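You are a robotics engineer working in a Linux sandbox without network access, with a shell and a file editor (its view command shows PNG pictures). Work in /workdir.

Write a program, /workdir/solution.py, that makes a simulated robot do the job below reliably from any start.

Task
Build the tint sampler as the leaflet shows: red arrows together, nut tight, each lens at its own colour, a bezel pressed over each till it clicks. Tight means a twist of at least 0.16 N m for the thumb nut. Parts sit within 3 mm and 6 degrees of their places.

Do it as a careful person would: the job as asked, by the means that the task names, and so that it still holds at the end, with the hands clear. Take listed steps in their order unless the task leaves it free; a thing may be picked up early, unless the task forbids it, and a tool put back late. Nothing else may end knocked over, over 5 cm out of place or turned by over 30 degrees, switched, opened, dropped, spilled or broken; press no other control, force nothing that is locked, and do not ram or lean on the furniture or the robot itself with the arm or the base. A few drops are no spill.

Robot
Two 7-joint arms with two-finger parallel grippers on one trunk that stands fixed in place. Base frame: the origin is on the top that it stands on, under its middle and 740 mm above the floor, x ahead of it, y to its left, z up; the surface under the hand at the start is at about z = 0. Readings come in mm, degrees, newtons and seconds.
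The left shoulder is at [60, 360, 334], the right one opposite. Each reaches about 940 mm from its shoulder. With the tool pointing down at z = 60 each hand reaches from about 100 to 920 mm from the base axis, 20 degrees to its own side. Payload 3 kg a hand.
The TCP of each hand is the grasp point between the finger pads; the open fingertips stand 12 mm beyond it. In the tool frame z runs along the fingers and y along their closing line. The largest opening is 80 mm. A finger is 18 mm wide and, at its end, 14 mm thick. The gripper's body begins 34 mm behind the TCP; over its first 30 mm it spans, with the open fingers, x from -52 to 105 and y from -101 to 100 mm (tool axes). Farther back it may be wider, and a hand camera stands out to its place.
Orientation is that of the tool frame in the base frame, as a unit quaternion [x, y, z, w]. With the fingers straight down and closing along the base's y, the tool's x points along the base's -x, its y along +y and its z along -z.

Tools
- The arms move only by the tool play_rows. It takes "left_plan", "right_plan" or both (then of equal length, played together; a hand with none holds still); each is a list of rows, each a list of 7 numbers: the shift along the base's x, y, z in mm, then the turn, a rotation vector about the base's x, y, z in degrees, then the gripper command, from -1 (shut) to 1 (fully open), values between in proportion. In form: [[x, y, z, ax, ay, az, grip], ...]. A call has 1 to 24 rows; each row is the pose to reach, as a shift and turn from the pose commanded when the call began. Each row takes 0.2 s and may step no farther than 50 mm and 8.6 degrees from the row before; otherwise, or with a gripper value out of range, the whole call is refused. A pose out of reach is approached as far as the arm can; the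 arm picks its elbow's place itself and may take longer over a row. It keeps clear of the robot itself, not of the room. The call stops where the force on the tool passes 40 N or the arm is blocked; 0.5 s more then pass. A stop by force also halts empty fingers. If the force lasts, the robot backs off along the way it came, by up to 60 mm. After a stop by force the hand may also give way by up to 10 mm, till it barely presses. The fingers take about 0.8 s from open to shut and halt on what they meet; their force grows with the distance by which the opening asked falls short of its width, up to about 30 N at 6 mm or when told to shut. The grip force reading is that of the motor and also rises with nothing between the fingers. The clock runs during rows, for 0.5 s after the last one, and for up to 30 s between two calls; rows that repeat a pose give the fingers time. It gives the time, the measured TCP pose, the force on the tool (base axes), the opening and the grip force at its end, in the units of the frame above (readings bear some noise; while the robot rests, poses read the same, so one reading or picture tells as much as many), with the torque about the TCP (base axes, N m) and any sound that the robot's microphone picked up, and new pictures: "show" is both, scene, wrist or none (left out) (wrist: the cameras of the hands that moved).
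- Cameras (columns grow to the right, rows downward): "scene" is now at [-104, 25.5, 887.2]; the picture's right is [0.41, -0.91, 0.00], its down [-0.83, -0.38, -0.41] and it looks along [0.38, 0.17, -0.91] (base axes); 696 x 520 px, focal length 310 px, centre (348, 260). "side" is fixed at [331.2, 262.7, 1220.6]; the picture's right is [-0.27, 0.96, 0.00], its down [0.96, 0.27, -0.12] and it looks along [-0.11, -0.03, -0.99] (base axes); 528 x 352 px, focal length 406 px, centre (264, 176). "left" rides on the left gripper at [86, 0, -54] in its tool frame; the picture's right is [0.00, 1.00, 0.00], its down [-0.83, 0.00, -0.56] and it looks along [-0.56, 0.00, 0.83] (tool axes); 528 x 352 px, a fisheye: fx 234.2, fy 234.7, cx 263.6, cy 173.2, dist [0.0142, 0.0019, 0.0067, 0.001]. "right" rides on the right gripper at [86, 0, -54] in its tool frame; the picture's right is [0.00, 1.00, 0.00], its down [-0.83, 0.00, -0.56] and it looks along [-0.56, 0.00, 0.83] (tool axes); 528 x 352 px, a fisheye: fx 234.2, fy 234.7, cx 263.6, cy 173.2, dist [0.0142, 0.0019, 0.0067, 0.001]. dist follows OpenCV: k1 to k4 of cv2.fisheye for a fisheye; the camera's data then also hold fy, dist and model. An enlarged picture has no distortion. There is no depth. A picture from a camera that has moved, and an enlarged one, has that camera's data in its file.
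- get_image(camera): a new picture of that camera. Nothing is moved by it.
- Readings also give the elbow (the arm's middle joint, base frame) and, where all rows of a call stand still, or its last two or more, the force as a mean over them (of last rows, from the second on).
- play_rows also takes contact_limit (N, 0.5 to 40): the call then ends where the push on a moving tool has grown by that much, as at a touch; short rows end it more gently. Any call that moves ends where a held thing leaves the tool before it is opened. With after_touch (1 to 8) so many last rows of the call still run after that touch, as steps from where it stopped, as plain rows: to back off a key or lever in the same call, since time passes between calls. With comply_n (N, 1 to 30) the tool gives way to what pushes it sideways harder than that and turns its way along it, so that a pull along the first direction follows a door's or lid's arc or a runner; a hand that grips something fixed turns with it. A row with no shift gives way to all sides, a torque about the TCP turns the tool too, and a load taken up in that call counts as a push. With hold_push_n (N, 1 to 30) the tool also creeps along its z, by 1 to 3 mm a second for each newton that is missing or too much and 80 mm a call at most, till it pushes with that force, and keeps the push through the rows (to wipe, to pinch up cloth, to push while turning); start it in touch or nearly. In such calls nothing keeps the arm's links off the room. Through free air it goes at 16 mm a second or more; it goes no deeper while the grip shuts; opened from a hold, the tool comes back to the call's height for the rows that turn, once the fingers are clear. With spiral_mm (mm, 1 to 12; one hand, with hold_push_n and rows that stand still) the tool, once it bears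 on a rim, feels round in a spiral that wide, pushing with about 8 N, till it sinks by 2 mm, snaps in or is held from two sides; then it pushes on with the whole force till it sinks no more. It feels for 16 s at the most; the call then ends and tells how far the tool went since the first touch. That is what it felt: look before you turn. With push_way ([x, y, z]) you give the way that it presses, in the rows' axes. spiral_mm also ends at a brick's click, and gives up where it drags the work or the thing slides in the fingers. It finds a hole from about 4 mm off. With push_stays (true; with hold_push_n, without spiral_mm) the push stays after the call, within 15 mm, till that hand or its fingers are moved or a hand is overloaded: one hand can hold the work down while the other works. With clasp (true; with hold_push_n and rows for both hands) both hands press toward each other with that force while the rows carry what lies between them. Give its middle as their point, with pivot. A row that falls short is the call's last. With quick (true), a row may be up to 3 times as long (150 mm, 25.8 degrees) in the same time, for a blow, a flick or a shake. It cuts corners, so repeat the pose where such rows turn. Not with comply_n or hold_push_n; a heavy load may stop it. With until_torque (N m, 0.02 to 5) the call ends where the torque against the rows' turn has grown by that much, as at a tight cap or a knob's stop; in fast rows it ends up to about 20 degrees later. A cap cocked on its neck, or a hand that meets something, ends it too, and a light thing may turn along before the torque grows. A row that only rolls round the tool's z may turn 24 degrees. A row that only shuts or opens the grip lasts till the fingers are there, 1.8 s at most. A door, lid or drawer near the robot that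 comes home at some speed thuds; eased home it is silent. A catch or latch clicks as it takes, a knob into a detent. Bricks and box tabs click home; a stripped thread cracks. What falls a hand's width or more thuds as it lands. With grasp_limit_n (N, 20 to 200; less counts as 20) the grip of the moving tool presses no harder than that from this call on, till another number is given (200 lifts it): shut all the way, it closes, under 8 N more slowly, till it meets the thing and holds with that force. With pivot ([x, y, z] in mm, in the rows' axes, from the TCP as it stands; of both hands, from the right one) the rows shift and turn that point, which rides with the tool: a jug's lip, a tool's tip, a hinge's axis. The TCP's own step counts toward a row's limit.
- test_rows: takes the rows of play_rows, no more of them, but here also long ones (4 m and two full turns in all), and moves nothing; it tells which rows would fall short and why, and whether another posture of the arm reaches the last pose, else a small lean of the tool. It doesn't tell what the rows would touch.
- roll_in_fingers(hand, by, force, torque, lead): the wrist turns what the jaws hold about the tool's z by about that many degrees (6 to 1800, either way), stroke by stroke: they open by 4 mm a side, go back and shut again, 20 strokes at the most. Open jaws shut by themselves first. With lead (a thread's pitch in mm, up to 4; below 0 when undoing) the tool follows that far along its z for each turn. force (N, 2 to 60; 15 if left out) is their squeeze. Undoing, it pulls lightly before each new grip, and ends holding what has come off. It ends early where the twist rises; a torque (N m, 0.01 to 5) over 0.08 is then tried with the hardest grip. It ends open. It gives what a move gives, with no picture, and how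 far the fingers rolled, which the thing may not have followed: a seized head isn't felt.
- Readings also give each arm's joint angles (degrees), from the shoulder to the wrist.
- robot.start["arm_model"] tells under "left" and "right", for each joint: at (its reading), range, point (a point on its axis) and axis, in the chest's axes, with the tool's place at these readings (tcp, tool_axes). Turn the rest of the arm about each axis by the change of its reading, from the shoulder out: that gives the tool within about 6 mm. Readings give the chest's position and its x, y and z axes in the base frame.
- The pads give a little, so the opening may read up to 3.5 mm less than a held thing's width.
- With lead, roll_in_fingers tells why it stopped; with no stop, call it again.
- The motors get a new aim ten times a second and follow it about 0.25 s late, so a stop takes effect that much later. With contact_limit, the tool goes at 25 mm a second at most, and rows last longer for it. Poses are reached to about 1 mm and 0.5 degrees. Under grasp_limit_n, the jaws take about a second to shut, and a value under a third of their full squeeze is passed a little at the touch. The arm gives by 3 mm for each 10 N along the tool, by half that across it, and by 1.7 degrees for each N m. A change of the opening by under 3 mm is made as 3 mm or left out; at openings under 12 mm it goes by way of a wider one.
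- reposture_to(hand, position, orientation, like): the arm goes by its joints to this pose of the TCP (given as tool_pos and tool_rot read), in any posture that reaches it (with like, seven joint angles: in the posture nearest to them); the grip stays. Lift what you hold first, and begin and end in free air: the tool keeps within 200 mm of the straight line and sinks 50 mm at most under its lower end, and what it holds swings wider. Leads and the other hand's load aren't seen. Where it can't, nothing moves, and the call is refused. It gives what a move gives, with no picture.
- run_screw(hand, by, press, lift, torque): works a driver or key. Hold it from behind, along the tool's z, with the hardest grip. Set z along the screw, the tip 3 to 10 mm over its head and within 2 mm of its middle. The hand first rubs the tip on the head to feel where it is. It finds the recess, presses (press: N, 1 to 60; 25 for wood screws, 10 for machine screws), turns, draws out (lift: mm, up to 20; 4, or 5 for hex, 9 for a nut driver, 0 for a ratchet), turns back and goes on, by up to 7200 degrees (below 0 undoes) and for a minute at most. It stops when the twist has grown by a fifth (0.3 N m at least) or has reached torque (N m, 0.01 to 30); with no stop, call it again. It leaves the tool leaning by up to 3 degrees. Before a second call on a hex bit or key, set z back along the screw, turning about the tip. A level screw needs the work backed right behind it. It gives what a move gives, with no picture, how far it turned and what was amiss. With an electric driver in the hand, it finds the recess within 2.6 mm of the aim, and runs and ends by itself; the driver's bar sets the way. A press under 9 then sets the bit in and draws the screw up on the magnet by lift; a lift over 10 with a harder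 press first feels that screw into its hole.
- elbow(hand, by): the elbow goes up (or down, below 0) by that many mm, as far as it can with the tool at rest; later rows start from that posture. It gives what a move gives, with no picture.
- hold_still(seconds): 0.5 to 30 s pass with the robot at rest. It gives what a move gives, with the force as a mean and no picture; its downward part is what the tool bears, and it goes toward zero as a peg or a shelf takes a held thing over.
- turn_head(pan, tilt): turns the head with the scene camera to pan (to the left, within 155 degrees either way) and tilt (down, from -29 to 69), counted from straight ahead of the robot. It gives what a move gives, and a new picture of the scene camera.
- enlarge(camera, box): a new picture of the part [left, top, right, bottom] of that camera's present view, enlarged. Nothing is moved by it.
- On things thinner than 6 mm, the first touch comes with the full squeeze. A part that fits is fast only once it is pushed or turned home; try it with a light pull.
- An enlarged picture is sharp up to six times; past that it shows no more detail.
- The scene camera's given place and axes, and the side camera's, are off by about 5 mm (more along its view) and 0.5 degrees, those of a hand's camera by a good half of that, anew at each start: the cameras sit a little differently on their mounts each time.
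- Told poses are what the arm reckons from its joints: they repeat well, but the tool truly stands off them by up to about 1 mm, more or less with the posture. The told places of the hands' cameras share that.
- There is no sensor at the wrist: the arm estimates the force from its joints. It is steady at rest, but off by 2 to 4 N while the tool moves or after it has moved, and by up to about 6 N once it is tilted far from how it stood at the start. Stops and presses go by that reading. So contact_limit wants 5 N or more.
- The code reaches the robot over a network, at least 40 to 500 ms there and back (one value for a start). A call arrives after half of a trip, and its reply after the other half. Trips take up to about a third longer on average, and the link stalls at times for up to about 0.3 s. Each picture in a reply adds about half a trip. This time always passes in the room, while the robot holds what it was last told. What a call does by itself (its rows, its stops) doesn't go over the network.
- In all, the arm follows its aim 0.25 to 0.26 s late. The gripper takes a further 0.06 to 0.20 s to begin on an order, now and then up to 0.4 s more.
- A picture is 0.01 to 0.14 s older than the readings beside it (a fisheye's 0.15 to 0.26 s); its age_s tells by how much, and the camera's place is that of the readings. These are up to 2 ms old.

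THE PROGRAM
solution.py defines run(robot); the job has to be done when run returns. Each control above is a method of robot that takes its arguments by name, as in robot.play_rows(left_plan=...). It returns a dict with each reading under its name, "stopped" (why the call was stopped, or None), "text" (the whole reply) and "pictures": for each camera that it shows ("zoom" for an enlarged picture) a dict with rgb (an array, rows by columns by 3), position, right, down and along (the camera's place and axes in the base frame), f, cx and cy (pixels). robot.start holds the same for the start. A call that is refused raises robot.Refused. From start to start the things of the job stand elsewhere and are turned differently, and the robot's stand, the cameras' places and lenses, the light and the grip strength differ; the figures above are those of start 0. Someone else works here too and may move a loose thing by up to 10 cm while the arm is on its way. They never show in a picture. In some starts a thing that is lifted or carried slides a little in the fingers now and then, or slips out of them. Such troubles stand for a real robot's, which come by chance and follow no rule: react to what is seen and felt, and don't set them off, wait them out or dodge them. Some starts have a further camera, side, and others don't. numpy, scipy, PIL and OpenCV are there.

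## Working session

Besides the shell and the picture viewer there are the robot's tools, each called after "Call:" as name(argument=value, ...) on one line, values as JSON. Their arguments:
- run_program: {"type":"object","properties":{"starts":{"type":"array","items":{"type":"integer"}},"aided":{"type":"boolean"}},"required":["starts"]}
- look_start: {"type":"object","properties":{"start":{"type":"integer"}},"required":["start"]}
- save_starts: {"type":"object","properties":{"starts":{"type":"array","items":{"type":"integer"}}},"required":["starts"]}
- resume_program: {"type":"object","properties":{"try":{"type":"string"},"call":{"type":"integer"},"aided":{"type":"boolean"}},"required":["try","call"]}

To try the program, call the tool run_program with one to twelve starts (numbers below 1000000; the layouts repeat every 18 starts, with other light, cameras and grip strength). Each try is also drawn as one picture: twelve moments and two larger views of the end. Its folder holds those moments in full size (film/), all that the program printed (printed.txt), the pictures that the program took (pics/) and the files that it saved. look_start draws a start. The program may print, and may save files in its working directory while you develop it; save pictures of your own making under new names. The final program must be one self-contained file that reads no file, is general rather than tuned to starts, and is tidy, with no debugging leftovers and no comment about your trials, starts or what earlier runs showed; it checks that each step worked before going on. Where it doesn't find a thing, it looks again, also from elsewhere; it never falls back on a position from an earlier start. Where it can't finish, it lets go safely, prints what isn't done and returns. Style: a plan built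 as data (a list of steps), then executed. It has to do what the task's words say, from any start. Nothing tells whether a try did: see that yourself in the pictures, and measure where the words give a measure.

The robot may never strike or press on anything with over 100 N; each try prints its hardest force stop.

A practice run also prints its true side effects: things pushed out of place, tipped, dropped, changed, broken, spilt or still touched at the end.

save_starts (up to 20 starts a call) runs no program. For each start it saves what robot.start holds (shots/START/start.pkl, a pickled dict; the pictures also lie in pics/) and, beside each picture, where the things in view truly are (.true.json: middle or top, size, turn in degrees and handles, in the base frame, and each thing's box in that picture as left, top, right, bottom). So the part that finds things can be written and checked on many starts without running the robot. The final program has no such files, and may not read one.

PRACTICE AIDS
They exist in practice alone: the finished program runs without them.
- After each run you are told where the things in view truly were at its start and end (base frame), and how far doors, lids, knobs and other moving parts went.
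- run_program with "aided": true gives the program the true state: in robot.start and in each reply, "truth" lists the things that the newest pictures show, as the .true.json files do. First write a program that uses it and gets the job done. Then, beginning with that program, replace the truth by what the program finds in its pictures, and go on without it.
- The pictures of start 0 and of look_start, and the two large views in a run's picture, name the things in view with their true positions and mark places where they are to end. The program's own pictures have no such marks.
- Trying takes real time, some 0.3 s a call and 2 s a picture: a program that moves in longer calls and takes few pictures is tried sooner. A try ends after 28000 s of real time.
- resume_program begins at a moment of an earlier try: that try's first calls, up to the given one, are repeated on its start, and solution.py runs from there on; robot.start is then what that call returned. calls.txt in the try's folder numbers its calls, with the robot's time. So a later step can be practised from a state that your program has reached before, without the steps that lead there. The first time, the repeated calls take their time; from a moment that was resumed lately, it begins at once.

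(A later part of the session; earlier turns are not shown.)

```bash
cd /workdir && cat src/g_room.py src/h_stock.py
```

```text
# ---------------------------------------------------------------- keeping clear

ALL_YAWS = np.arange(0.0, 360.0, 15.0)
SWINGS = [-150, -135, -120, -45, -30, 0, 30, 45, 120, 135, 150]
LEANS = (15, 20)  # so far the tool may lean to reach a part that lies close to a pedestal
BINS, BINS_TOP, WALL = 110.0, 220.0, 200.0  # the bins and the bench's back wall begin so far behind the leaflet
SHYNESS = 45.0  # the robot refuses to bring one arm nearer than this to the other
# The head's mast and an arm's pedestal as posts: x, y, radius, top. The pedestal includes the robot's own margin.
MAST = [(0, 0, 55, 105), (38, 0, 34, 105), (-10, 0, 32, 300), (-50, 0, 50, 900)]
PEDESTAL = np.array([(-60, 0, 96, 125), (-80, 0, 85, 140), (0, 0, 98, 334)])
# The gripper, its camera and the wrist as balls in the tool frame: x, y, z, radius.
GRIPPER = np.vstack([grid([-18, 22], [-89, -45, 0, 45, 89], [-46, -85], [13]), grid([0], [0], [-135, -200, -255], [48]),
                     [[-36, 0, -56, 17], [36, 0, -56, 22], [62, 0, -56, 20], [86, 0, -58, 24]]])
FINGER = np.vstack([grid([-5, 5], [4, 10], [7.5], [4.5]), [[0, 8, -6, 11], [0, 17, -24, 14]]])

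Stance = namedtuple("Stance", "merit posture hand")


def best_of(options):
    return max(options, key=lambda option: option[0])


def tool_balls(opening, load=None, hold=None):
    """Balls round the hand and what it holds, in the tool frame."""
    finger = FINGER + [0, opening / 2, 0, 0]
    balls = [GRIPPER, finger, finger * [1, -1, 1, 1]]
    if load:
        rim = (SHAPES[load].radius - 5) * heading(np.arange(0, 360, 15 if load == "wheel" else 60)) + 5 * UP
        balls.append(np.column_stack([hold(rim), np.full(len(rim), 5.0)]))
    return np.vstack(balls)


def arm_balls(chain, postures, tool):
    """Balls round an arm, as centres and radii: one set for the upper arm and one for all beyond the elbow."""
    points, directions, place, axes = chain.forward(postures)
    shoulder, upper_end, elbow, wrist = (points[:, joint] for joint in (0, 2, 3, 4))
    upper = [shoulder + share * (upper_end - shoulder) for share in (0.3, 0.55, 0.8)]
    upper += [joint + side * 62 * directions[:, k] for joint, k in ((shoulder, 1), (elbow, 3)) for side in (-1, 1)]
    fore = [wrist - back * directions[:, 4] for back in (0, 80, 160, 240)]
    fore += [wrist + side * 45 * directions[:, 5] for side in (-1, 1)]
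    hand = tool[:, :3] @ axes.transpose(0, 2, 1) + place[:, None]
    return (np.stack(upper, 1), np.full(len(upper), 60.0)), \
        (np.concatenate([np.stack(fore, 1), hand], 1), np.concatenate([np.full(len(fore), 50.0), tool[:, 3]]))


def gap(these, those):
    """The least distance between two sets of balls, for each posture."""
    return (np.linalg.norm(these[0][:, :, None] - those[0][:, None], axis=-1) - these[1][:, None] - those[1]).min((1, 2))


class Room:
    """What stands on the table, and postures and routes that keep the arms clear of it."""

    def __init__(self, hands):
        self.hands, self.things, self.leaflet = hands, [], None
        self.failures = []  # the postures at both ends of each move that an arm did not make
        self.snags = []  # places where a finger met something unseen
        self.whim, self.chance = 0.0, np.random.default_rng(0)  # after setbacks, a whim varies the stances and the margins

    def other(self, hand):
        return next(other for other in self.hands if other is not hand)

    def posts(self):
        """Upright cylinders round all that is in the way: x, y, radius, top."""
        held = [hand.load for hand in self.hands]
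        table = (0, 0, 5000, 0 if self.leaflet else LEAFLET_HEIGHT)
        standing = [post for thing in self.things if thing.pose and thing not in held for post in thing.posts]
        pedestals = [post + [*hand.chain.shoulder[:2], -20 * self.whim, 0] for hand in self.hands for post in PEDESTAL]
        return np.array([table, *MAST, *pedestals, *self.snags, *standing], float)

    def clearance(self, hand, postures, tool, posts):
        """How far the arm keeps from everything, for each posture."""
        upper, outer = arm_balls(hand.chain, postures, tool)
        centres, radii = outer
        aside = apart(centres[:, :, None], posts) - posts[:, 2]
        above = centres[:, :, None, 2] - posts[:, 3]
        distance = np.where((aside > 0) & (above > 0), np.hypot(aside, above), np.maximum(aside, above)).min(2)
        if self.leaflet:
            x, y, z = np.moveaxis(self.leaflet.inverse()(centres), -1, 0)
            face = (z * LEAFLET_DEPTH - x * LEAFLET_HEIGHT) / np.hypot(LEAFLET_DEPTH, LEAFLET_HEIGHT)
            outside = np.max([face, -x, np.abs(y) - LEAFLET_WIDTH / 2, z - LEAFLET_HEIGHT], 0)
            rear = self.leaflet.p[0] + np.where((y > 0) & (z < BINS_TOP), BINS, WALL)
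            distance = np.min([distance, outside - 8, rear - centres[..., 0]], 0)
        own = upper[0][:, :5], upper[1][:5]
        parked = arm_balls(self.other(hand).chain, BERTH[None], GRIPPER)[0]
        return np.min([(distance - radii).min(1), gap(outer, own), gap(outer, parked) - SHYNESS], 0)

    def failed(self, hand, goals, start=None):
        """How often an arm has failed to get to postures like these, or to get there from one like the start."""
        def like(these, that):
            return np.abs(these - that)[..., :6].max(-1) < 10

        return sum(like(goals, b) * (start is None or like(start, a)) for who, a, b in self.failures if who is hand)

    def merits(self, hand, place, opening, yaws, lean=0.0):
        """For each yaw and each way to hold the arm, the posture over a place and its merit for going down there.

        The merit grows with the slack of the joints and with the clearance, and is negative where there is none.
        """
        posts, tool = self.posts(), tool_balls(opening)
        posts = posts[(apart(posts, place) > posts[:, 2]) & (apart(posts, place) < posts[:, 2] + 330)]
        yaw, swing, flip = grid(yaws, SWINGS, [1, -1]).T
        high, low = (hand.chain.solve([*place[:2], z], yaw, swing, flip, lean) for z in (max(HOVER, place[2]), place[2]))
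        slack = np.minimum(hand.chain.slack(high), hand.chain.slack(low))
        merit, fit = np.full(len(yaw), -100.0), slack > (2.0 if lean else 3.5)
        if fit.any():
            clear = np.minimum(*(self.clearance(hand, postures[fit], tool, posts) for postures in (high, low)))
            ease = np.minimum(slack[fit], 15) + 0.3 * np.minimum(clear, 30) + np.minimum(clear, 8)
            ease -= 0.3 * np.abs(swing[fit]) ** 0.5 + 2.0 * (flip[fit] < 0)
            ease *= 1 - self.whim * self.chance.random(fit.sum())
            merit[fit] = np.where(clear > 1, np.maximum(ease, 0.1) * 0.2 ** self.failed(hand, high[fit]), clear - 2)
        merit -= 3e-4 * np.nan_to_num(np.abs(high - hand.posture).max(1)) * merit.clip(0)
        return merit.reshape(len(yaws), -1), high.reshape(len(yaws), -1, 7)

    def stances(self, hand, place, opening, yaws=ALL_YAWS, lean=0.0):
        """The best stance over a place for each yaw."""
        merits, postures = self.merits(hand, place, opening, yaws, lean)
        return [Stance(merits[k, best], postures[k, best], hand) for k, best in enumerate(merits.argmax(1))]

    def stance(self, hands, place, opening, yaws=ALL_YAWS, lean=0.0):
        """The best stance of these hands over a place; an arm that is out already is preferred."""
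        options = [best_of(self.stances(hand, place, opening, yaws, lean)) for hand in hands]
        return max(options, key=lambda stance: stance.merit * (1 if stance.hand.parked else 2))

    def swivel(self, hand, place, opening):
        """The stance over a place from which the hand can turn clockwise for long, and that angle."""
        merits, postures = self.merits(hand, place, opening, ALL_YAWS)
        ahead = np.minimum.accumulate([np.roll(merits, k, 0) for k in range(len(ALL_YAWS) - 1)])
        scores = ahead * np.linspace(0, 1, len(ahead))[:, None, None]
        steps, *start = np.unravel_index(scores.argmax(), scores.shape)
        return Stance(scores.max(), postures[tuple(start)], hand), ALL_YAWS[steps]

    def route(self, hand, goal, margin):
        """Postures up to the goal, between which the arm can go straight by its joints; None if there are none."""
        chain, start, posts = hand.chain, hand.posture, self.posts()
        tool = tool_balls(hand.width, hand.load and hand.load.kind, hand.hold)
        at_ends = self.clearance(hand, np.array([start, goal]), tool, posts)

        def free(a, b):
            shares = np.linspace(0, 1, 4 + int(np.abs(b - a).max() / 4))[:, None]
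            postures = a + shares * (b - a)
            places = chain.forward(postures)[2]
            strays = np.linalg.norm(places - places[0] - shares * (places[-1] - places[0]), axis=1).max()
            if strays > 160 or places[:, 2].min() < min(places[0, 2], places[-1, 2]) - 35 or self.failed(hand, b, a):
                return False
            from_ends = np.abs(postures[:, None] - [start, goal]).max(2)
            needed = np.minimum((at_ends - 4 + 0.02 * margin * from_ends).min(1), margin)
            return (self.clearance(hand, postures, tool, posts) > needed).all()

        def cost(*postures):
            """A short way is best, and a low one with a load."""
            height = chain.forward(np.array(postures))[2][:, 2].max() if hand.load else 0.0
            return np.linalg.norm(np.diff(postures, axis=0), axis=1).sum() + 0.7 * height

        if free(start, goal):
            return [goal]
        ends = chain.forward(np.array([start, goal]))[2] - chain.shoulder
        reaches = [min(*apart(ends), 230), 260, 340, 420, 560]
        share, reach, height, swing = grid(np.linspace(0, 1, 5), reaches, [130, 200, 320], SWINGS).T
        places = reach[:, None] * heading(np.interp(share, [0, 1], bearing(ends))) + chain.shoulder * [1, 1, 0]
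        vias = chain.solve(places + height[:, None] * UP, 0.0, swing)
        vias[:, 6] = np.interp(share, [0, 1], [start[6], goal[6]])
        vias = vias[(chain.slack(vias) > 3.5) & (self.failed(hand, vias) == 0)]
        vias = sorted(vias[self.clearance(hand, vias, tool, posts) > margin], key=lambda via: cost(start, via, goal))
        firsts, lasts = [], []
        for via in vias:
            first, last = free(start, via), free(via, goal)
            if first and last:
                return [via, goal]
            firsts += [via] * int(first)
            lasts += [via] * int(last)
        pairs = sorted(((a, b) for a in firsts[:40] for b in lasts[:40]), key=lambda pair: cost(start, *pair, goal))
        return next(([a, b, goal] for a, b in pairs if free(a, b)), None)

    def go(self, hand, goal):
        """Takes an arm to a posture. A move that fails is kept in mind, and avoided from then on."""
        if np.abs(goal - hand.posture).max() < 0.5:
            return
        route = self.route(hand, goal, 25.0) or self.route(hand, goal, 10.0)
        for posture in route or [goal]:
            self.failures.append((hand, hand.posture, posture))
            if not route:
                raise Setback(f"there is no clear route for the {hand.side} arm")
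            hand.take_posture(posture)
            self.failures.pop()

    def park(self, hand):
        """Puts an arm away at its own side."""
        if not hand.parked:
            self.go(hand, BERTH)

    def travel(self, stance):
        """Takes one arm to a stance, with the other one out of the way."""
        if stance.merit <= 0:
            raise Setback(f"the {stance.hand.side} hand has no room there")
        self.park(self.other(stance.hand))
        self.go(stance.hand, stance.posture)
        stance.hand.lean = min((0, *LEANS), key=lambda lean: abs(lean - stance.hand.pose.tilt))
        return stance.hand


# ---------------------------------------------------------------- taking stock

TILES, TILE_REACH = grid([100, 500], [-600, -200, 200, 600], [0]), 200.0
# Places and yaws from which the left hand looks round when the head's camera isn't enough; the right one mirrors them.
LOOKOUTS = [([430, 640, 400], -150), ([420, 130, 400], 180), ([150, 760, 400], -120)]
OVERLOOK = 300.0  # from this height a hand's camera sees all of the sampler
SURE, REMEMBERED = 0.64, 0.56  # merits: of a sighting that ends the search, and of the place where a thing last was
AT_SEAT = 7.0  # a part that lies nearer than this to its seat is worked into it where it lies


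class Stock:
    """Knows where the parts are, and looks for them when that is in doubt."""

    def __init__(self, link, room):
        self.link, self.room = link, room
        self.foot, self.wheel, self.nut = Thing("foot"), Thing("wheel"), Thing("nut")
        self.lenses = {colour: Thing("lens", colour) for colour in TINTS}
        self.bezels = [Thing("bezel") for _ in POCKETS]
        self.parts = [self.foot, self.wheel, self.nut, *self.bezels, *self.lenses.values()]
        room.things += self.parts
        self.in_doubt = True
        self.drift = np.zeros(3)  # by how much the head's camera misplaces things
        self.decoys = []  # the kinds and places at which a close look found nothing
        self.overview = self.bare = None

    def loose(self, kind):
        return [thing for thing in self.parts if thing.kind == kind and (thing.seat is None or kind == "foot")]

    def floor(self, place):
        """The height of the surface that a small part would lie on at a place."""
        on_wheel = self.wheel.seat is not None and apart(place, self.wheel.pose.p) < WHEEL_RADIUS
        return (FOOT_TOP + PLATE) * on_wheel

    def may_lie(self, kind, pose):
        """Whether a loose part can lie so: not under or far over the surface there, nor where one is fitted."""
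        fitted = [thing.pose.p for thing in self.parts if thing.kind == kind and thing.seat]
        height = pose.p[2] - self.floor(pose.p)
        return kind not in SMALL or -4.5 < height < 32 and all(apart(pose.p, place) > AT_SEAT for place in fitted)

    def views(self, whole, enlarge):
        """Enlarged views, with their centres, of the tiles and the large parts that a camera sees."""
        border = leaflet_border(10)
        leaflet = self.room.leaflet(np.vstack([border, border * [1, 1, 0]]))
        whole.hide(leaflet)
        large = [found.pose.p for kind in ("foot", "wheel") if self.loose(kind)
                 for found in matches(whole, SHAPES[kind], FROM_AFAR[kind][0], [300, 0], 750)[:1]]
        for centre, reach in [(centre, 30.0) for centre in large] + [(tile, TILE_REACH) for tile in TILES]:
            pixels = whole.project(centre + grid(*[np.linspace(-reach, reach, 5)] * 2, [0]))
            if whole.shows(pixels).mean() > 0.4 and (whole.fisheye is None or whole.scale(centre) > 0.3):
                margin = reach + (35 if reach == TILE_REACH else FOOT_RADIUS)
                view = enlarge(centre + grid([-margin, margin], [-margin, margin], [0]))
                view.hide(leaflet)
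                yield view, centre, reach

    def head_views(self):
        for hand in self.room.hands:
            self.room.park(hand)
        for pan, tilt in ((0, 62), (15, 55), (-15, 55)):
            picture = self.link("turn_head", pan=pan, tilt=tilt)["pictures"]["scene"]
            whole = View(picture, told_camera(picture).shifted(self.drift))
            leaflet = find_leaflet(whole)
            if leaflet.support > 0.4:
                self.room.leaflet, self.overview = leaflet.pose, whole
                return self.views(whole, lambda points: self.link.enlarged("scene", whole, whole.project(points)))
        raise Setback("the leaflet is nowhere to be seen")

    def rounds(self):
        """The views of a search, one standpoint after another; first those on the leaflet's side of the bench."""
        yield self.head_views(), True
        for place, yaw in LOOKOUTS:
            for hand in sorted(self.room.hands, key=lambda hand: -hand.outward * self.room.leaflet.p[1]):
                with suppress(Setback):
                    posture = hand.chain.solve(np.multiply(place, [1, hand.outward, 1]), yaw * hand.outward)[0]
                    self.room.travel(Stance(1, posture, hand)).grip(FULL_OPENING)
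                    yield self.views(hand.look(), hand.look), False

    def inspect_sampler(self):
        """Sightings, from straight above, of the mounted sampler and of loose parts that lie on it."""
        hand = self.room.travel(self.room.stance(self.room.hands, self.foot.pose(OVERLOOK * UP), FULL_OPENING))
        hand.grip(FULL_OPENING)
        view = hand.look(envelope(self.foot.pose, FOOT_RADIUS + 25, FOOT_TOP))
        foot = pinpoint(view, self.foot, 45, self.may_lie)
        if foot is None:
            return []
        self.move_sampler(foot.shifted(FOOT_TOP * UP))
        self.refit_sampler(view, (-3, 0, 3))
        pockets, top = self.wheel.pose(POCKETS), self.wheel.pose(RIM_TOP * UP)
        strays = [found for kind in SMALL if self.loose(kind) for found in sightings(view, kind, top, FOOT_RADIUS)
                  if self.may_lie(kind, found.pose) and apart(found.pose.p, top) < FOOT_RADIUS
                  and (kind != "lens" or apart(found.pose.p, pockets).min() > AT_SEAT)]
        return [Sighting("foot", self.foot.pose, 2.0), *strays]

    def merit(self, thing, found):
        """How well a sighting suits a thing, by its support, its colour and what is known of its place."""
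        stayed = bool(thing.pose and apart(thing.pose.p, found.pose.p) < 25)
        misled = sum(kind == thing.kind and apart(place, found.pose.p) < 20 for kind, place in self.decoys)
        return found.support + 0.05 * stayed - 0.15 * misled - min(3 * found.misfits.get(thing.colour, 0), 0.3)

    def likeliest(self, sighted):
        """Shares the sightings out among the loose things; where a thing last was counts as a weak sighting."""
        remembered = [Sighting(kind, thing.pose, REMEMBERED, thing.rough, {other: other != thing.colour for other in TINTS})
                      for kind in FROM_AFAR for thing in self.loose(kind) if thing.pose]
        distinct, shares = [], {}
        for found in sorted(sighted, key=lambda found: (list(FROM_AFAR).index(found.kind), -found.support)) + remembered:
            if not any(explained_by(found, other) for other in distinct):
                distinct.append(found)
        for kind in FROM_AFAR:
            things, options = self.loose(kind), [found for found in distinct if found.kind == kind]
            merits = np.reshape([self.merit(thing, found) for thing in things for found in options], (len(things), len(options)))
            shares.update({things[row]: options[column] for row, column in zip(*linear_sum_assignment(merits, True))})
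        return shares

    def survey(self):
        """Looks for the loose parts from one standpoint after another, till all are clearly seen."""
        wanted = [thing for kind in FROM_AFAR for thing in self.loose(kind)]
        sighted = self.inspect_sampler() if self.wheel.seat else []
        for views, rough in self.rounds():
            sighted += [found for view, centre, reach in views for kind in FROM_AFAR if self.loose(kind)
                        for found in sightings(view, kind, centre, reach, rough)]
            shares = self.likeliest(sighted)
            if all(thing in shares and self.merit(thing, shares[thing]) > SURE for thing in wanted):
                break
        missing = [thing.name for thing in wanted if not thing.pose and thing not in shares]
        if missing:
            raise Setback("not found: " + ", ".join(missing))
        for thing, found in shares.items():
            if not thing.seat:
                thing.pose, thing.rough = found.pose, found.rough
            elif apart(thing.pose.p, found.pose.p) > 6 or abs(wrap(thing.pose.yaw - found.pose.yaw)) > 5:
                self.move_sampler(found.pose.shifted(FOOT_TOP * UP))
        if self.bare is None:
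            self.note_fixtures()
        self.in_doubt = False

    def note_fixtures(self):
        """Notes the pegs that the lenses lie on, and the bare places on the mat."""
        for lens in self.lenses.values():
            self.room.things.append(Thing("peg", pose=level(lens.pose.p * [1, 1, 0])))
            self.room.things[-1].rough = lens.rough
        mat = np.nanmedian([ring_colour(self.overview, bezel.pose, [36, 40], 0) for bezel in self.bezels], 0)
        self.bare = bare_places(self.overview, mat)

    def correct(self, thing, pose):
        """Takes a close sighting over. What the head's camera saw along with the thing is off by as much."""
        if thing.rough and abs(pose.p[2] - thing.pose.p[2]) < 5:
            error = (pose.p - thing.pose.p) * [1, 1, 0]
            self.drift += error
            self.room.leaflet = self.room.leaflet.shifted(error)
            for other in self.room.things:
                other.pose = other.pose.shifted(error * other.rough)
        thing.pose, thing.rough = pose, False

    def check_tint(self, lens, view):
        """If a lens proves to have the colour of another loose one, the two were mixed up."""
        misfits = tint_misfits(view, lens.pose)
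        other = min(self.loose("lens"), key=lambda other: misfits[other.colour] - 0.01 * (other is lens))
        if other is not lens:
            lens.pose, lens.rough, other.pose, other.rough = other.pose, other.rough, lens.pose, lens.rough
            raise Setback(f"this is the {other.name}")

    def miss(self, thing):
        self.in_doubt = True
        self.decoys.append((thing.kind, thing.pose.p))
        raise Setback(f"the {thing.name} is not where it was")

    def fit(self, thing, seat):
        thing.seat, thing.pose, thing.rough = seat, self.wheel.pose @ seat, False

    def move_sampler(self, wheel):
        for thing in self.parts:
            thing.pose = wheel @ thing.seat if thing.seat else thing.pose

    def refit_sampler(self, view, turns=(0,)):
        """Finds the mounted wheel anew in a close view; it may have turned by about one of these angles."""
        covered = [apart(POCKETS, bezel.seat.p).argmin() for bezel in self.bezels if bezel.seat]
        shape, spread = wheel_shape(covered, bool(self.nut.seat)), np.array([3, 3, 0.8, 0.1, 0.1, 1.5])
        guesses = [level([*self.wheel.pose.p[:2], FOOT_TOP], self.wheel.pose.yaw + by) for by in turns]
        fit = max((view.locate(shape, guess, spread) for guess in guesses), key=lambda fit: fit.support)
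        if fit.support < 0.42:
            self.miss(self.wheel)
        self.move_sampler(level(fit.pose.p, fit.pose.yaw))
```

```bash
cd /workdir && cat src/i_handle.py src/z_debug.py x5.py
```

```text
# ---------------------------------------------------------------- handling parts

# How each kind is held: the opening on the way down, the reading with it in the fingers, and the height of the
# grasp point over its underside.
Grip = namedtuple("Grip", "wide width height")
GRIPS = {"wheel": Grip(50.0, 33.0, 20.0), "nut": Grip(44.0, 28.8, 16.0),
         "lens": Grip(52.0, 37.9, 12.3), "bezel": Grip(65.0, 50.9, 14.3)}
ASKEW = 4.0  # a part that leans more than this in the fingers is laid down and taken again
SEARCH = 35.0  # how far from its expected place a close look seeks a thing


def grips(hand, kind):
    return abs(hand.width - GRIPS[kind].width) < 3.0


def grasp_point(kind, pose):
    """Where the grasp point goes for a part that lies so; the fingers reach lower on one that leans."""
    middle = SHAPES[kind].height / 2 if kind != "wheel" else 0.0
    return pose(middle * UP) + (GRIPS[kind].height - middle - np.interp(pose.tilt, [10, 35], [0, 5])) * UP


def grasp_yaws(pose, step=15.0):
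    """A part that leans is taken at the ends of its level diameter."""
    return np.arange(0.0, 360.0, step) if pose.tilt < 8 else bearing(pose.R[:, 2]) + grid([0, 180], [-8, 0, 8]).sum(1)


class Handler:
    """Picks parts up, carries them and lets them go."""

    def __init__(self, room, stock):
        self.room, self.stock, self.hands = room, stock, room.hands

    def look_at(self, hand, thing):
        shape = SHAPES[thing.kind]
        return hand.look(None if shape.radius > 100 else envelope(level(thing.pose.p), shape.radius + SEARCH, shape.height))

    def sight(self, hand, thing):
        """Finds exactly how a thing under the hand lies, and returns the view."""
        view = self.look_at(hand, thing)
        pose = pinpoint(view, thing, SEARCH, self.stock.may_lie)
        if pose is None:
            self.stock.miss(thing)
        self.stock.correct(thing, pose)
        if thing.kind == "lens" and not self.on_sampler(thing):
            self.stock.check_tint(thing, view)
        return view

    def visit(self, thing, yaws=ALL_YAWS):
        """Brings an open hand over a thing, and returns the hand."""
        hand = self.room.travel(self.room.stance(self.hands, [*thing.pose.p[:2], HOVER], FULL_OPENING, yaws))
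        hand.grip(FULL_OPENING)
        return hand

    def on_sampler(self, thing):
        return apart(thing.pose.p, self.stock.foot.pose.p) < FOOT_RADIUS

    def reaches(self, kind, seat):
        """How well the better hand gets a part to a seat, at either of two yaws that lie next to each other."""
        place, opening = grasp_point(kind, seat), GRIPS[kind].wide
        merits = [[stance.merit for stance in self.room.stances(hand, place, opening)] for hand in self.hands]
        return np.reshape(merits, (2, -1, 2)).max(1).min(1).max()

    def choose(self, things, seat):
        """The thing, and the stance over it, from which a hand best brings it to a seat; also whether it can."""
        kind, room = things[0].kind, self.room
        goal, opening = grasp_point(kind, seat), GRIPS[kind].wide
        puts = {hand: room.stances(hand, goal, opening) for hand in self.hands}
        options = []
        for thing in things:
            place, yaws = grasp_point(kind, thing.pose), grasp_yaws(thing.pose)
            urgency = 1000 if self.on_sampler(thing) else 1
            takes = {hand: room.stances(hand, place, opening, yaws) for hand in self.hands}
            for hand in self.hands:
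                ends = [best_of(puts[hand])] * len(yaws)
                if kind == "wheel":
                    ends = room.stances(hand, goal, opening, yaws + seat.yaw - thing.pose.yaw)
                for take, put in zip(takes[hand], ends):
                    both = min(take.merit, put.merit) + 0.1 * (take.merit + put.merit)
                    merit = both * (1 if hand.parked else 1.6) if put.merit > 0 else 0.1 * take.merit
                    options.append((merit * urgency if take.merit > 0 else -1, thing, take, put.merit > 0))
            if kind != "wheel" and max(best_of(stances).merit for stances in takes.values()) < 12:
                take = best_of([best_of(room.stances(hand, place, opening, grasp_yaws(thing.pose, 5.0), lean))
                                for hand in self.hands for lean in LEANS])
                options.append((0.3 * take.merit, thing, take, False))
        return best_of(options)[1:]

    def pick(self, thing, stance, seat=None):
        """Takes a thing that lies under the stance and lifts it, unless it is at its seat already."""
        grip = GRIPS[thing.kind]
        hand = self.room.travel(stance)
        hand.grip(grip.wide)
        view, yaw = self.sight(hand, thing), hand.yaw
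        if seat and apart(thing.pose.p, seat.p) < AT_SEAT:
            raise Setback(f"the {thing.name} lies at its seat")
        if np.abs(wrap(grasp_yaws(thing.pose) - yaw)).min() > 8:
            raise Setback(f"the {thing.name} leans")
        x, y, z = grasp_point(thing.kind, thing.pose) - 0.12 * hand.lean * heading(yaw)
        if not hand.lower(hand.at([x, y, max(z, TIP + 0.5 + 0.14 * hand.lean)])):
            for side in (-1, 1):
                x, y, z = hand.pose([0, side * (grip.wide / 2 + 7), TIP])
                self.room.snags = self.room.snags[-3:] + [(x, y, 3.0, z + 2)]
            raise Setback(f"the fingers met something beside the {thing.name}")
        hand.grip(SHUT)
        if not grips(hand, thing.kind):
            self.stock.miss(thing)
        pose = thing.pose if thing.kind == "wheel" else thing.pose @ level([0, 0, 0], yaw - thing.pose.yaw)
        hand.hold = hand.pose.inverse() @ pose
        if self.on_sampler(thing):
            hand.move(hand.aim.shifted(10 * UP), contact_limit=9)
        hand.load = thing
        hand.rise()
        self.check_load(hand)
        return view

    def note_loss(self, hand):
        """If the load has left the fingers, it has to be looked for."""
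        if hand.load and not grips(hand, hand.load.kind):
            hand.load.pose = level([*hand.pose.p[:2], self.stock.floor(hand.pose.p)], hand.load.pose.yaw)
            hand.load, self.stock.in_doubt = None, True

    def check_load(self, hand):
        name = hand.load.name
        self.note_loss(hand)
        if not hand.load:
            raise Setback(f"the {name} slipped out of the fingers")

    def fetch(self, things, seat):
        """Gets one of the things into a hand that can bring it to the seat, by way of the mat if need be."""
        for _ in range(3):
            thing, stance, direct = self.choose(things, seat)
            view = self.pick(thing, stance, seat)
            if direct and thing.pose.tilt < ASKEW:
                return stance.hand, view
            self.lay_down(stance.hand)
            things = [thing]
        raise Setback(f"no hand can bring the {thing.name} to its place")

    def over(self, hand, seat, yaws=ALL_YAWS):
        """The best stance from which a hand sets its load on a seat."""
        return self.room.stance([hand], grasp_point(hand.load.kind, seat), GRIPS[hand.load.kind].wide, yaws)

    def carry(self, stance):
        self.check_load(self.room.travel(stance))

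    def refit_hold(self, hand, view):
        """Finds how the load sits in the fingers, and masks it in the view."""
        shape = SHAPES[hand.load.kind]
        spread = [2, 2, 1, 1, 1, 2] if hand.load.kind == "wheel" else [1.8, 0.8, 1, 1, 2.5, 0.1]
        fit = view.locate(shape, hand.pose @ hand.hold, np.array(spread))
        if fit.support > 0.5:
            hand.hold = hand.pose.inverse() @ fit.pose
        if fit.support < 0.5 or fit.pose.tilt > ASKEW:
            raise Setback(f"the {hand.load.name} has shifted in the fingers")
        view.hide(envelope(fit.pose, shape.radius + 2, shape.height + 1))

    def goal(self, hand, seat):
        """The tool's pose with the load at its seat; a round part keeps its yaw."""
        yaw = seat.yaw if hand.load.kind == "wheel" else (hand.pose @ hand.hold).yaw
        return level(seat.p, yaw) @ hand.hold.inverse()

    def line_up(self, stance, seat, height):
        """Holds the load this high over a seat on the wheel, looks at both, and returns the tool's goal."""
        hand, wheel, shape = stance.hand, self.stock.wheel, SHAPES[stance.hand.load.kind]
        self.carry(stance)
        hand.move(self.goal(hand, wheel.pose @ seat).shifted(height * UP))
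        view = hand.look(np.vstack([envelope(hand.pose @ hand.hold, shape.radius + 5, shape.height), envelope(wheel.pose @ seat, 50, 0)]))
        self.check_load(hand)
        self.refit_hold(hand, view)
        self.stock.refit_sampler(view)
        return self.goal(hand, wheel.pose @ seat)

    def let_go(self, hand):
        """Opens the fingers and takes the hand up."""
        if hand.load:
            hand.load.pose, hand.load = hand.pose @ hand.hold, None
        if hand.opening == SHUT:
            hand.grip(round(hand.width + 10))
        hand.rise()

    def lay_down(self, hand):
        """Lays the load on a bare place of the mat, where both hands reach it if there is such a place."""
        thing, (places, bare), posts = hand.load, self.stock.bare, self.room.posts()[1:]
        shape, grip = SHAPES[thing.kind], GRIPS[thing.kind]
        room = np.minimum(bare, (apart(places[:, None], posts) - posts[:, 2]).min(1))
        places = [*places[(room > shape.radius + 35) & (places[:, :2] % 40 == 0).all(1)]]
        places += [thing.pose.p * [1, 1, 0]] * int(thing.pose.p[2] < 3)
        options = []
        for place in sorted(places, key=lambda place: apart(place, hand.pose.p)):
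            own = self.room.stance([hand], place + grip.height * UP, grip.wide, lean=hand.lean)
            other = self.room.stance([self.room.other(hand)], place + grip.height * UP, grip.wide)
            options.append((min(own.merit, 18) * np.clip(other.merit / 18, 0.1, 1), own))
            if options[-1][0] == 18:
                break
        if not options:
            raise Setback(f"there is no room to lay the {thing.name} down")
        self.carry(best_of(options)[1])
        lowest = envelope(hand.pose @ hand.hold, shape.radius, 0)[:, 2].min()
        hand.lower(hand.aim.shifted(-min(lowest - 0.5, hand.aim.p[2] - TIP - 0.5) * UP))
        self.let_go(hand)
        thing.pose = level(thing.pose.p * [1, 1, 0], thing.pose.yaw)

    def free_hands(self):
        """Leaves both hands empty and at least at their hovering height."""
        for hand in self.hands:
            self.note_loss(hand)
            if hand.load:
                hand.rise()
                self.lay_down(hand)
            self.let_go(hand)




# ---- development trace
import pickle as _pk, time as _tm
np.set_printoptions(precision=2, suppress=True, linewidth=200)
_T = open('trace.txt', 'w', buffering=1); _S = {'n': 0, 'link': None}
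def _log(*a): print('%6.1f' % (_S['link'].readings['time_s'] if _S['link'] else 0), *a, file=_T)
def _p(P): return 'None' if P is None else '%s yaw %.1f tilt %.1f' % (P.p, P.yaw, P.tilt)
def _keep(view, tag):
    _S['n'] += 1; name = 'v%03d_%s' % (_S['n'], tag)
    d = dict(view.__dict__); d['rgb'] = d['rgb'].astype(np.uint8); d['camera'] = (view.camera.p, view.camera.R)
    _pk.dump(d, open(name + '.pkl', 'wb')); return name
def _wrap(owner, name, after=None, before=None):
    f = owner[name] if isinstance(owner, dict) else getattr(owner, name)
    def g(*a, **k):
        if before: before(*a, **k)
        r = f(*a, **k)
        if after: after(r, *a, **k)
        return r
    owner.__setitem__(name, g) if isinstance(owner, dict) else setattr(owner, name, g)
def _call(r, link, control, **k):
    _S['link'] = link; _S['calls'] = _S.get('calls', 0) + 1
    if r.get('stopped') or r.get('heard'): _log('   ! call', _S['calls'], control, r.get('stopped'), r.get('heard'))
_wrap(Link, '__call__', _call)
_wrap(Job, 'attempt', before=lambda job, step: _log('== STEP', step.title, 'call', _S.get('calls', 0)))
def _dump(*a):
    job = _S.get('job')
    if job: _pk.dump(dict(things=[(t.kind, t.colour, t.pose and (t.pose.p, t.pose.R), t.seat and (t.seat.p, t.seat.R)) for t in job.room.things], leaflet=job.room.leaflet and (job.room.leaflet.p, job.room.leaflet.R), readings={k: v for k, v in job.link.readings.items() if k != 'pictures'}, bare=job.stock.bare, loads=[h.load and (job.room.things.index(h.load), h.hold.p, h.hold.R) for h in job.hands]), open('s%03d.pkl' % _S.get('calls', 0), 'wb'))
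_wrap(Job, 'attempt', before=lambda job, step: _S.update(job=job))
_wrap(Setback, '__init__', before=lambda s, *a: (_log('   REFUSED' if isinstance(s, Refusal) else '   SETBACK', *a, 'call', _S.get('calls', 0)), isinstance(s, Refusal) or _dump()))
_last = {}
_wrap(View, 'locate', lambda r, *a: _last.update(fit=r, all=_last.get('all', []) + [round(r.support, 2)]))
_wrap(globals(), 'pinpoint', lambda r, view, thing, *a: _log('  sight', thing.name, _p(r), 'was', thing.pose.p, _last['all'], _keep(view, thing.kind)), lambda *a: _last.update(all=[]))
_wrap(globals(), 'lens_at_pocket', lambda r, view, pocket: _log('  pocket', r and _p(pocket.inverse() @ r), _last['all'][0], max(_last['all'][1:]), _keep(view, 'pocket')), lambda *a: _last.update(all=[]))
_wrap(Stock, 'refit_sampler', lambda r, s, view, *a: _log('  wheel', _p(s.wheel.pose), 'sup %.2f' % max(_last['all'])), lambda s, view, *a: _last.update(all=[]))
_wrap(Handler, 'refit_hold', lambda r, s, h, view: _log('  hold', h.hold.p, 'tilt %.1f' % h.hold.tilt, 'sup %.2f' % _last['fit'].support, 'w', h.width), lambda s, h, view: _log('  look', _keep(view, 'hold')))
_wrap(Hand, 'rock_down', lambda r, h, goal, *a: _log('  rock', a, '%.2f' % r, 'xy', (h.pose.p - goal.p)[:2], 'F', h.reading('wrist_force'), 'w', h.width))
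_wrap(Hand, 'screw', lambda r, h, angle, *a, **k: _log('  screw', angle, 'z %.1f' % h.pose.p[2], 'Tz', h.reading('wrist_torque')[2], 'F', h.reading('wrist_force'), h.posture.round()))
_wrap(Hand, 'calibrate', lambda r, h: _log('  calibrate', r, h.mount.p))
_wrap(Room, 'travel', lambda r, room, st: _log('  travel', st.hand.side, 'merit %.1f' % st.merit, st.hand.pose.p.round(), 'yaw %.0f' % st.hand.yaw, st.hand.posture.round()))
_wrap(Stock, 'survey', lambda r, s: _log('  survey', [(t.name, *t.pose.p[:2].round().tolist()) for t in s.parts if t.seat is None]))
_wrap(Stock, 'likeliest', lambda r, s, x: _log('  round', len(r), 'weakest', sorted((round(float(s.merit(t, f)), 2), t.name, *f.pose.p.round().tolist()) for t, f in r.items())[:3]))
_wrap(Stock, 'inspect_sampler', lambda r, s: _log('  inspect', [(f.kind, round(f.support, 2), *f.pose.p.round().tolist()) for f in r]))
_wrap(globals(), 'tint_misfits', lambda r, view, lens: view.camera.p[2] < 200 and _log('  tint', sorted((round(float(v), 3), k) for k, v in r.items())[:2]))
_wrap(Job, 'press', lambda r, job, h, pose: _log('  pressed', '%.2f' % (h.pose.p[2] - pose.p[2]), 'w', h.width))
_wrap(Stock, 'fit', before=lambda s, thing, seat: _log('  FIT', thing.name, (s.wheel.pose @ seat).inverse()(thing.pose.p), 'tilt %.1f' % thing.pose.tilt))

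def _tp(h, q, *s, o=Hand.take_posture):
    a = h.posture
    try: o(h, q, *s)
    except Setback as e:
        _log('   LEG', h.side, a.round().tolist(), q.round().tolist(), h.load and h.load.name); raise
Hand.take_posture = _tp


# ---- fault injection: drop the load now and then
_rng = np.random.default_rng(int(abs(1000 * time_seed)) if (time_seed := 0) else None)
def _drop_tp(h, q, *s, o=Hand.take_posture):
    job = _S['job']; end = h.chain.forward(q[None])[2][0]
    if h.load and not s and h.load.kind != 'wheel' and _S.get('drops', 0) < 9 and apart(end, job.stock.foot.pose.p) < 100 and end[2] < 100 and _rng.random() < 0.3:
        _S['drops'] = _S.get('drops', 0) + 1
        a = h.posture; shares = np.linspace(0.1, 1, 40); P = h.chain.forward(a + shares[:, None] * (q - a))[2]
        near = np.flatnonzero(apart(P, job.stock.foot.pose.p) < (135 if _rng.random() < 0.65 else 900))
        o(h, a + shares[_rng.choice(near)] * (q - a))
        _log('  DROP', h.load.name, h.pose.p.round(), 'from sampler %.0f' % apart(h.pose.p, job.stock.foot.pose.p))
        h.grip(h.width + 14); h.link('hold_still', seconds=1.0); h.grip(SHUT)
        raise Setback('dropped on purpose')
    o(h, q, *s)
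Hand.take_posture = _drop_tp
```

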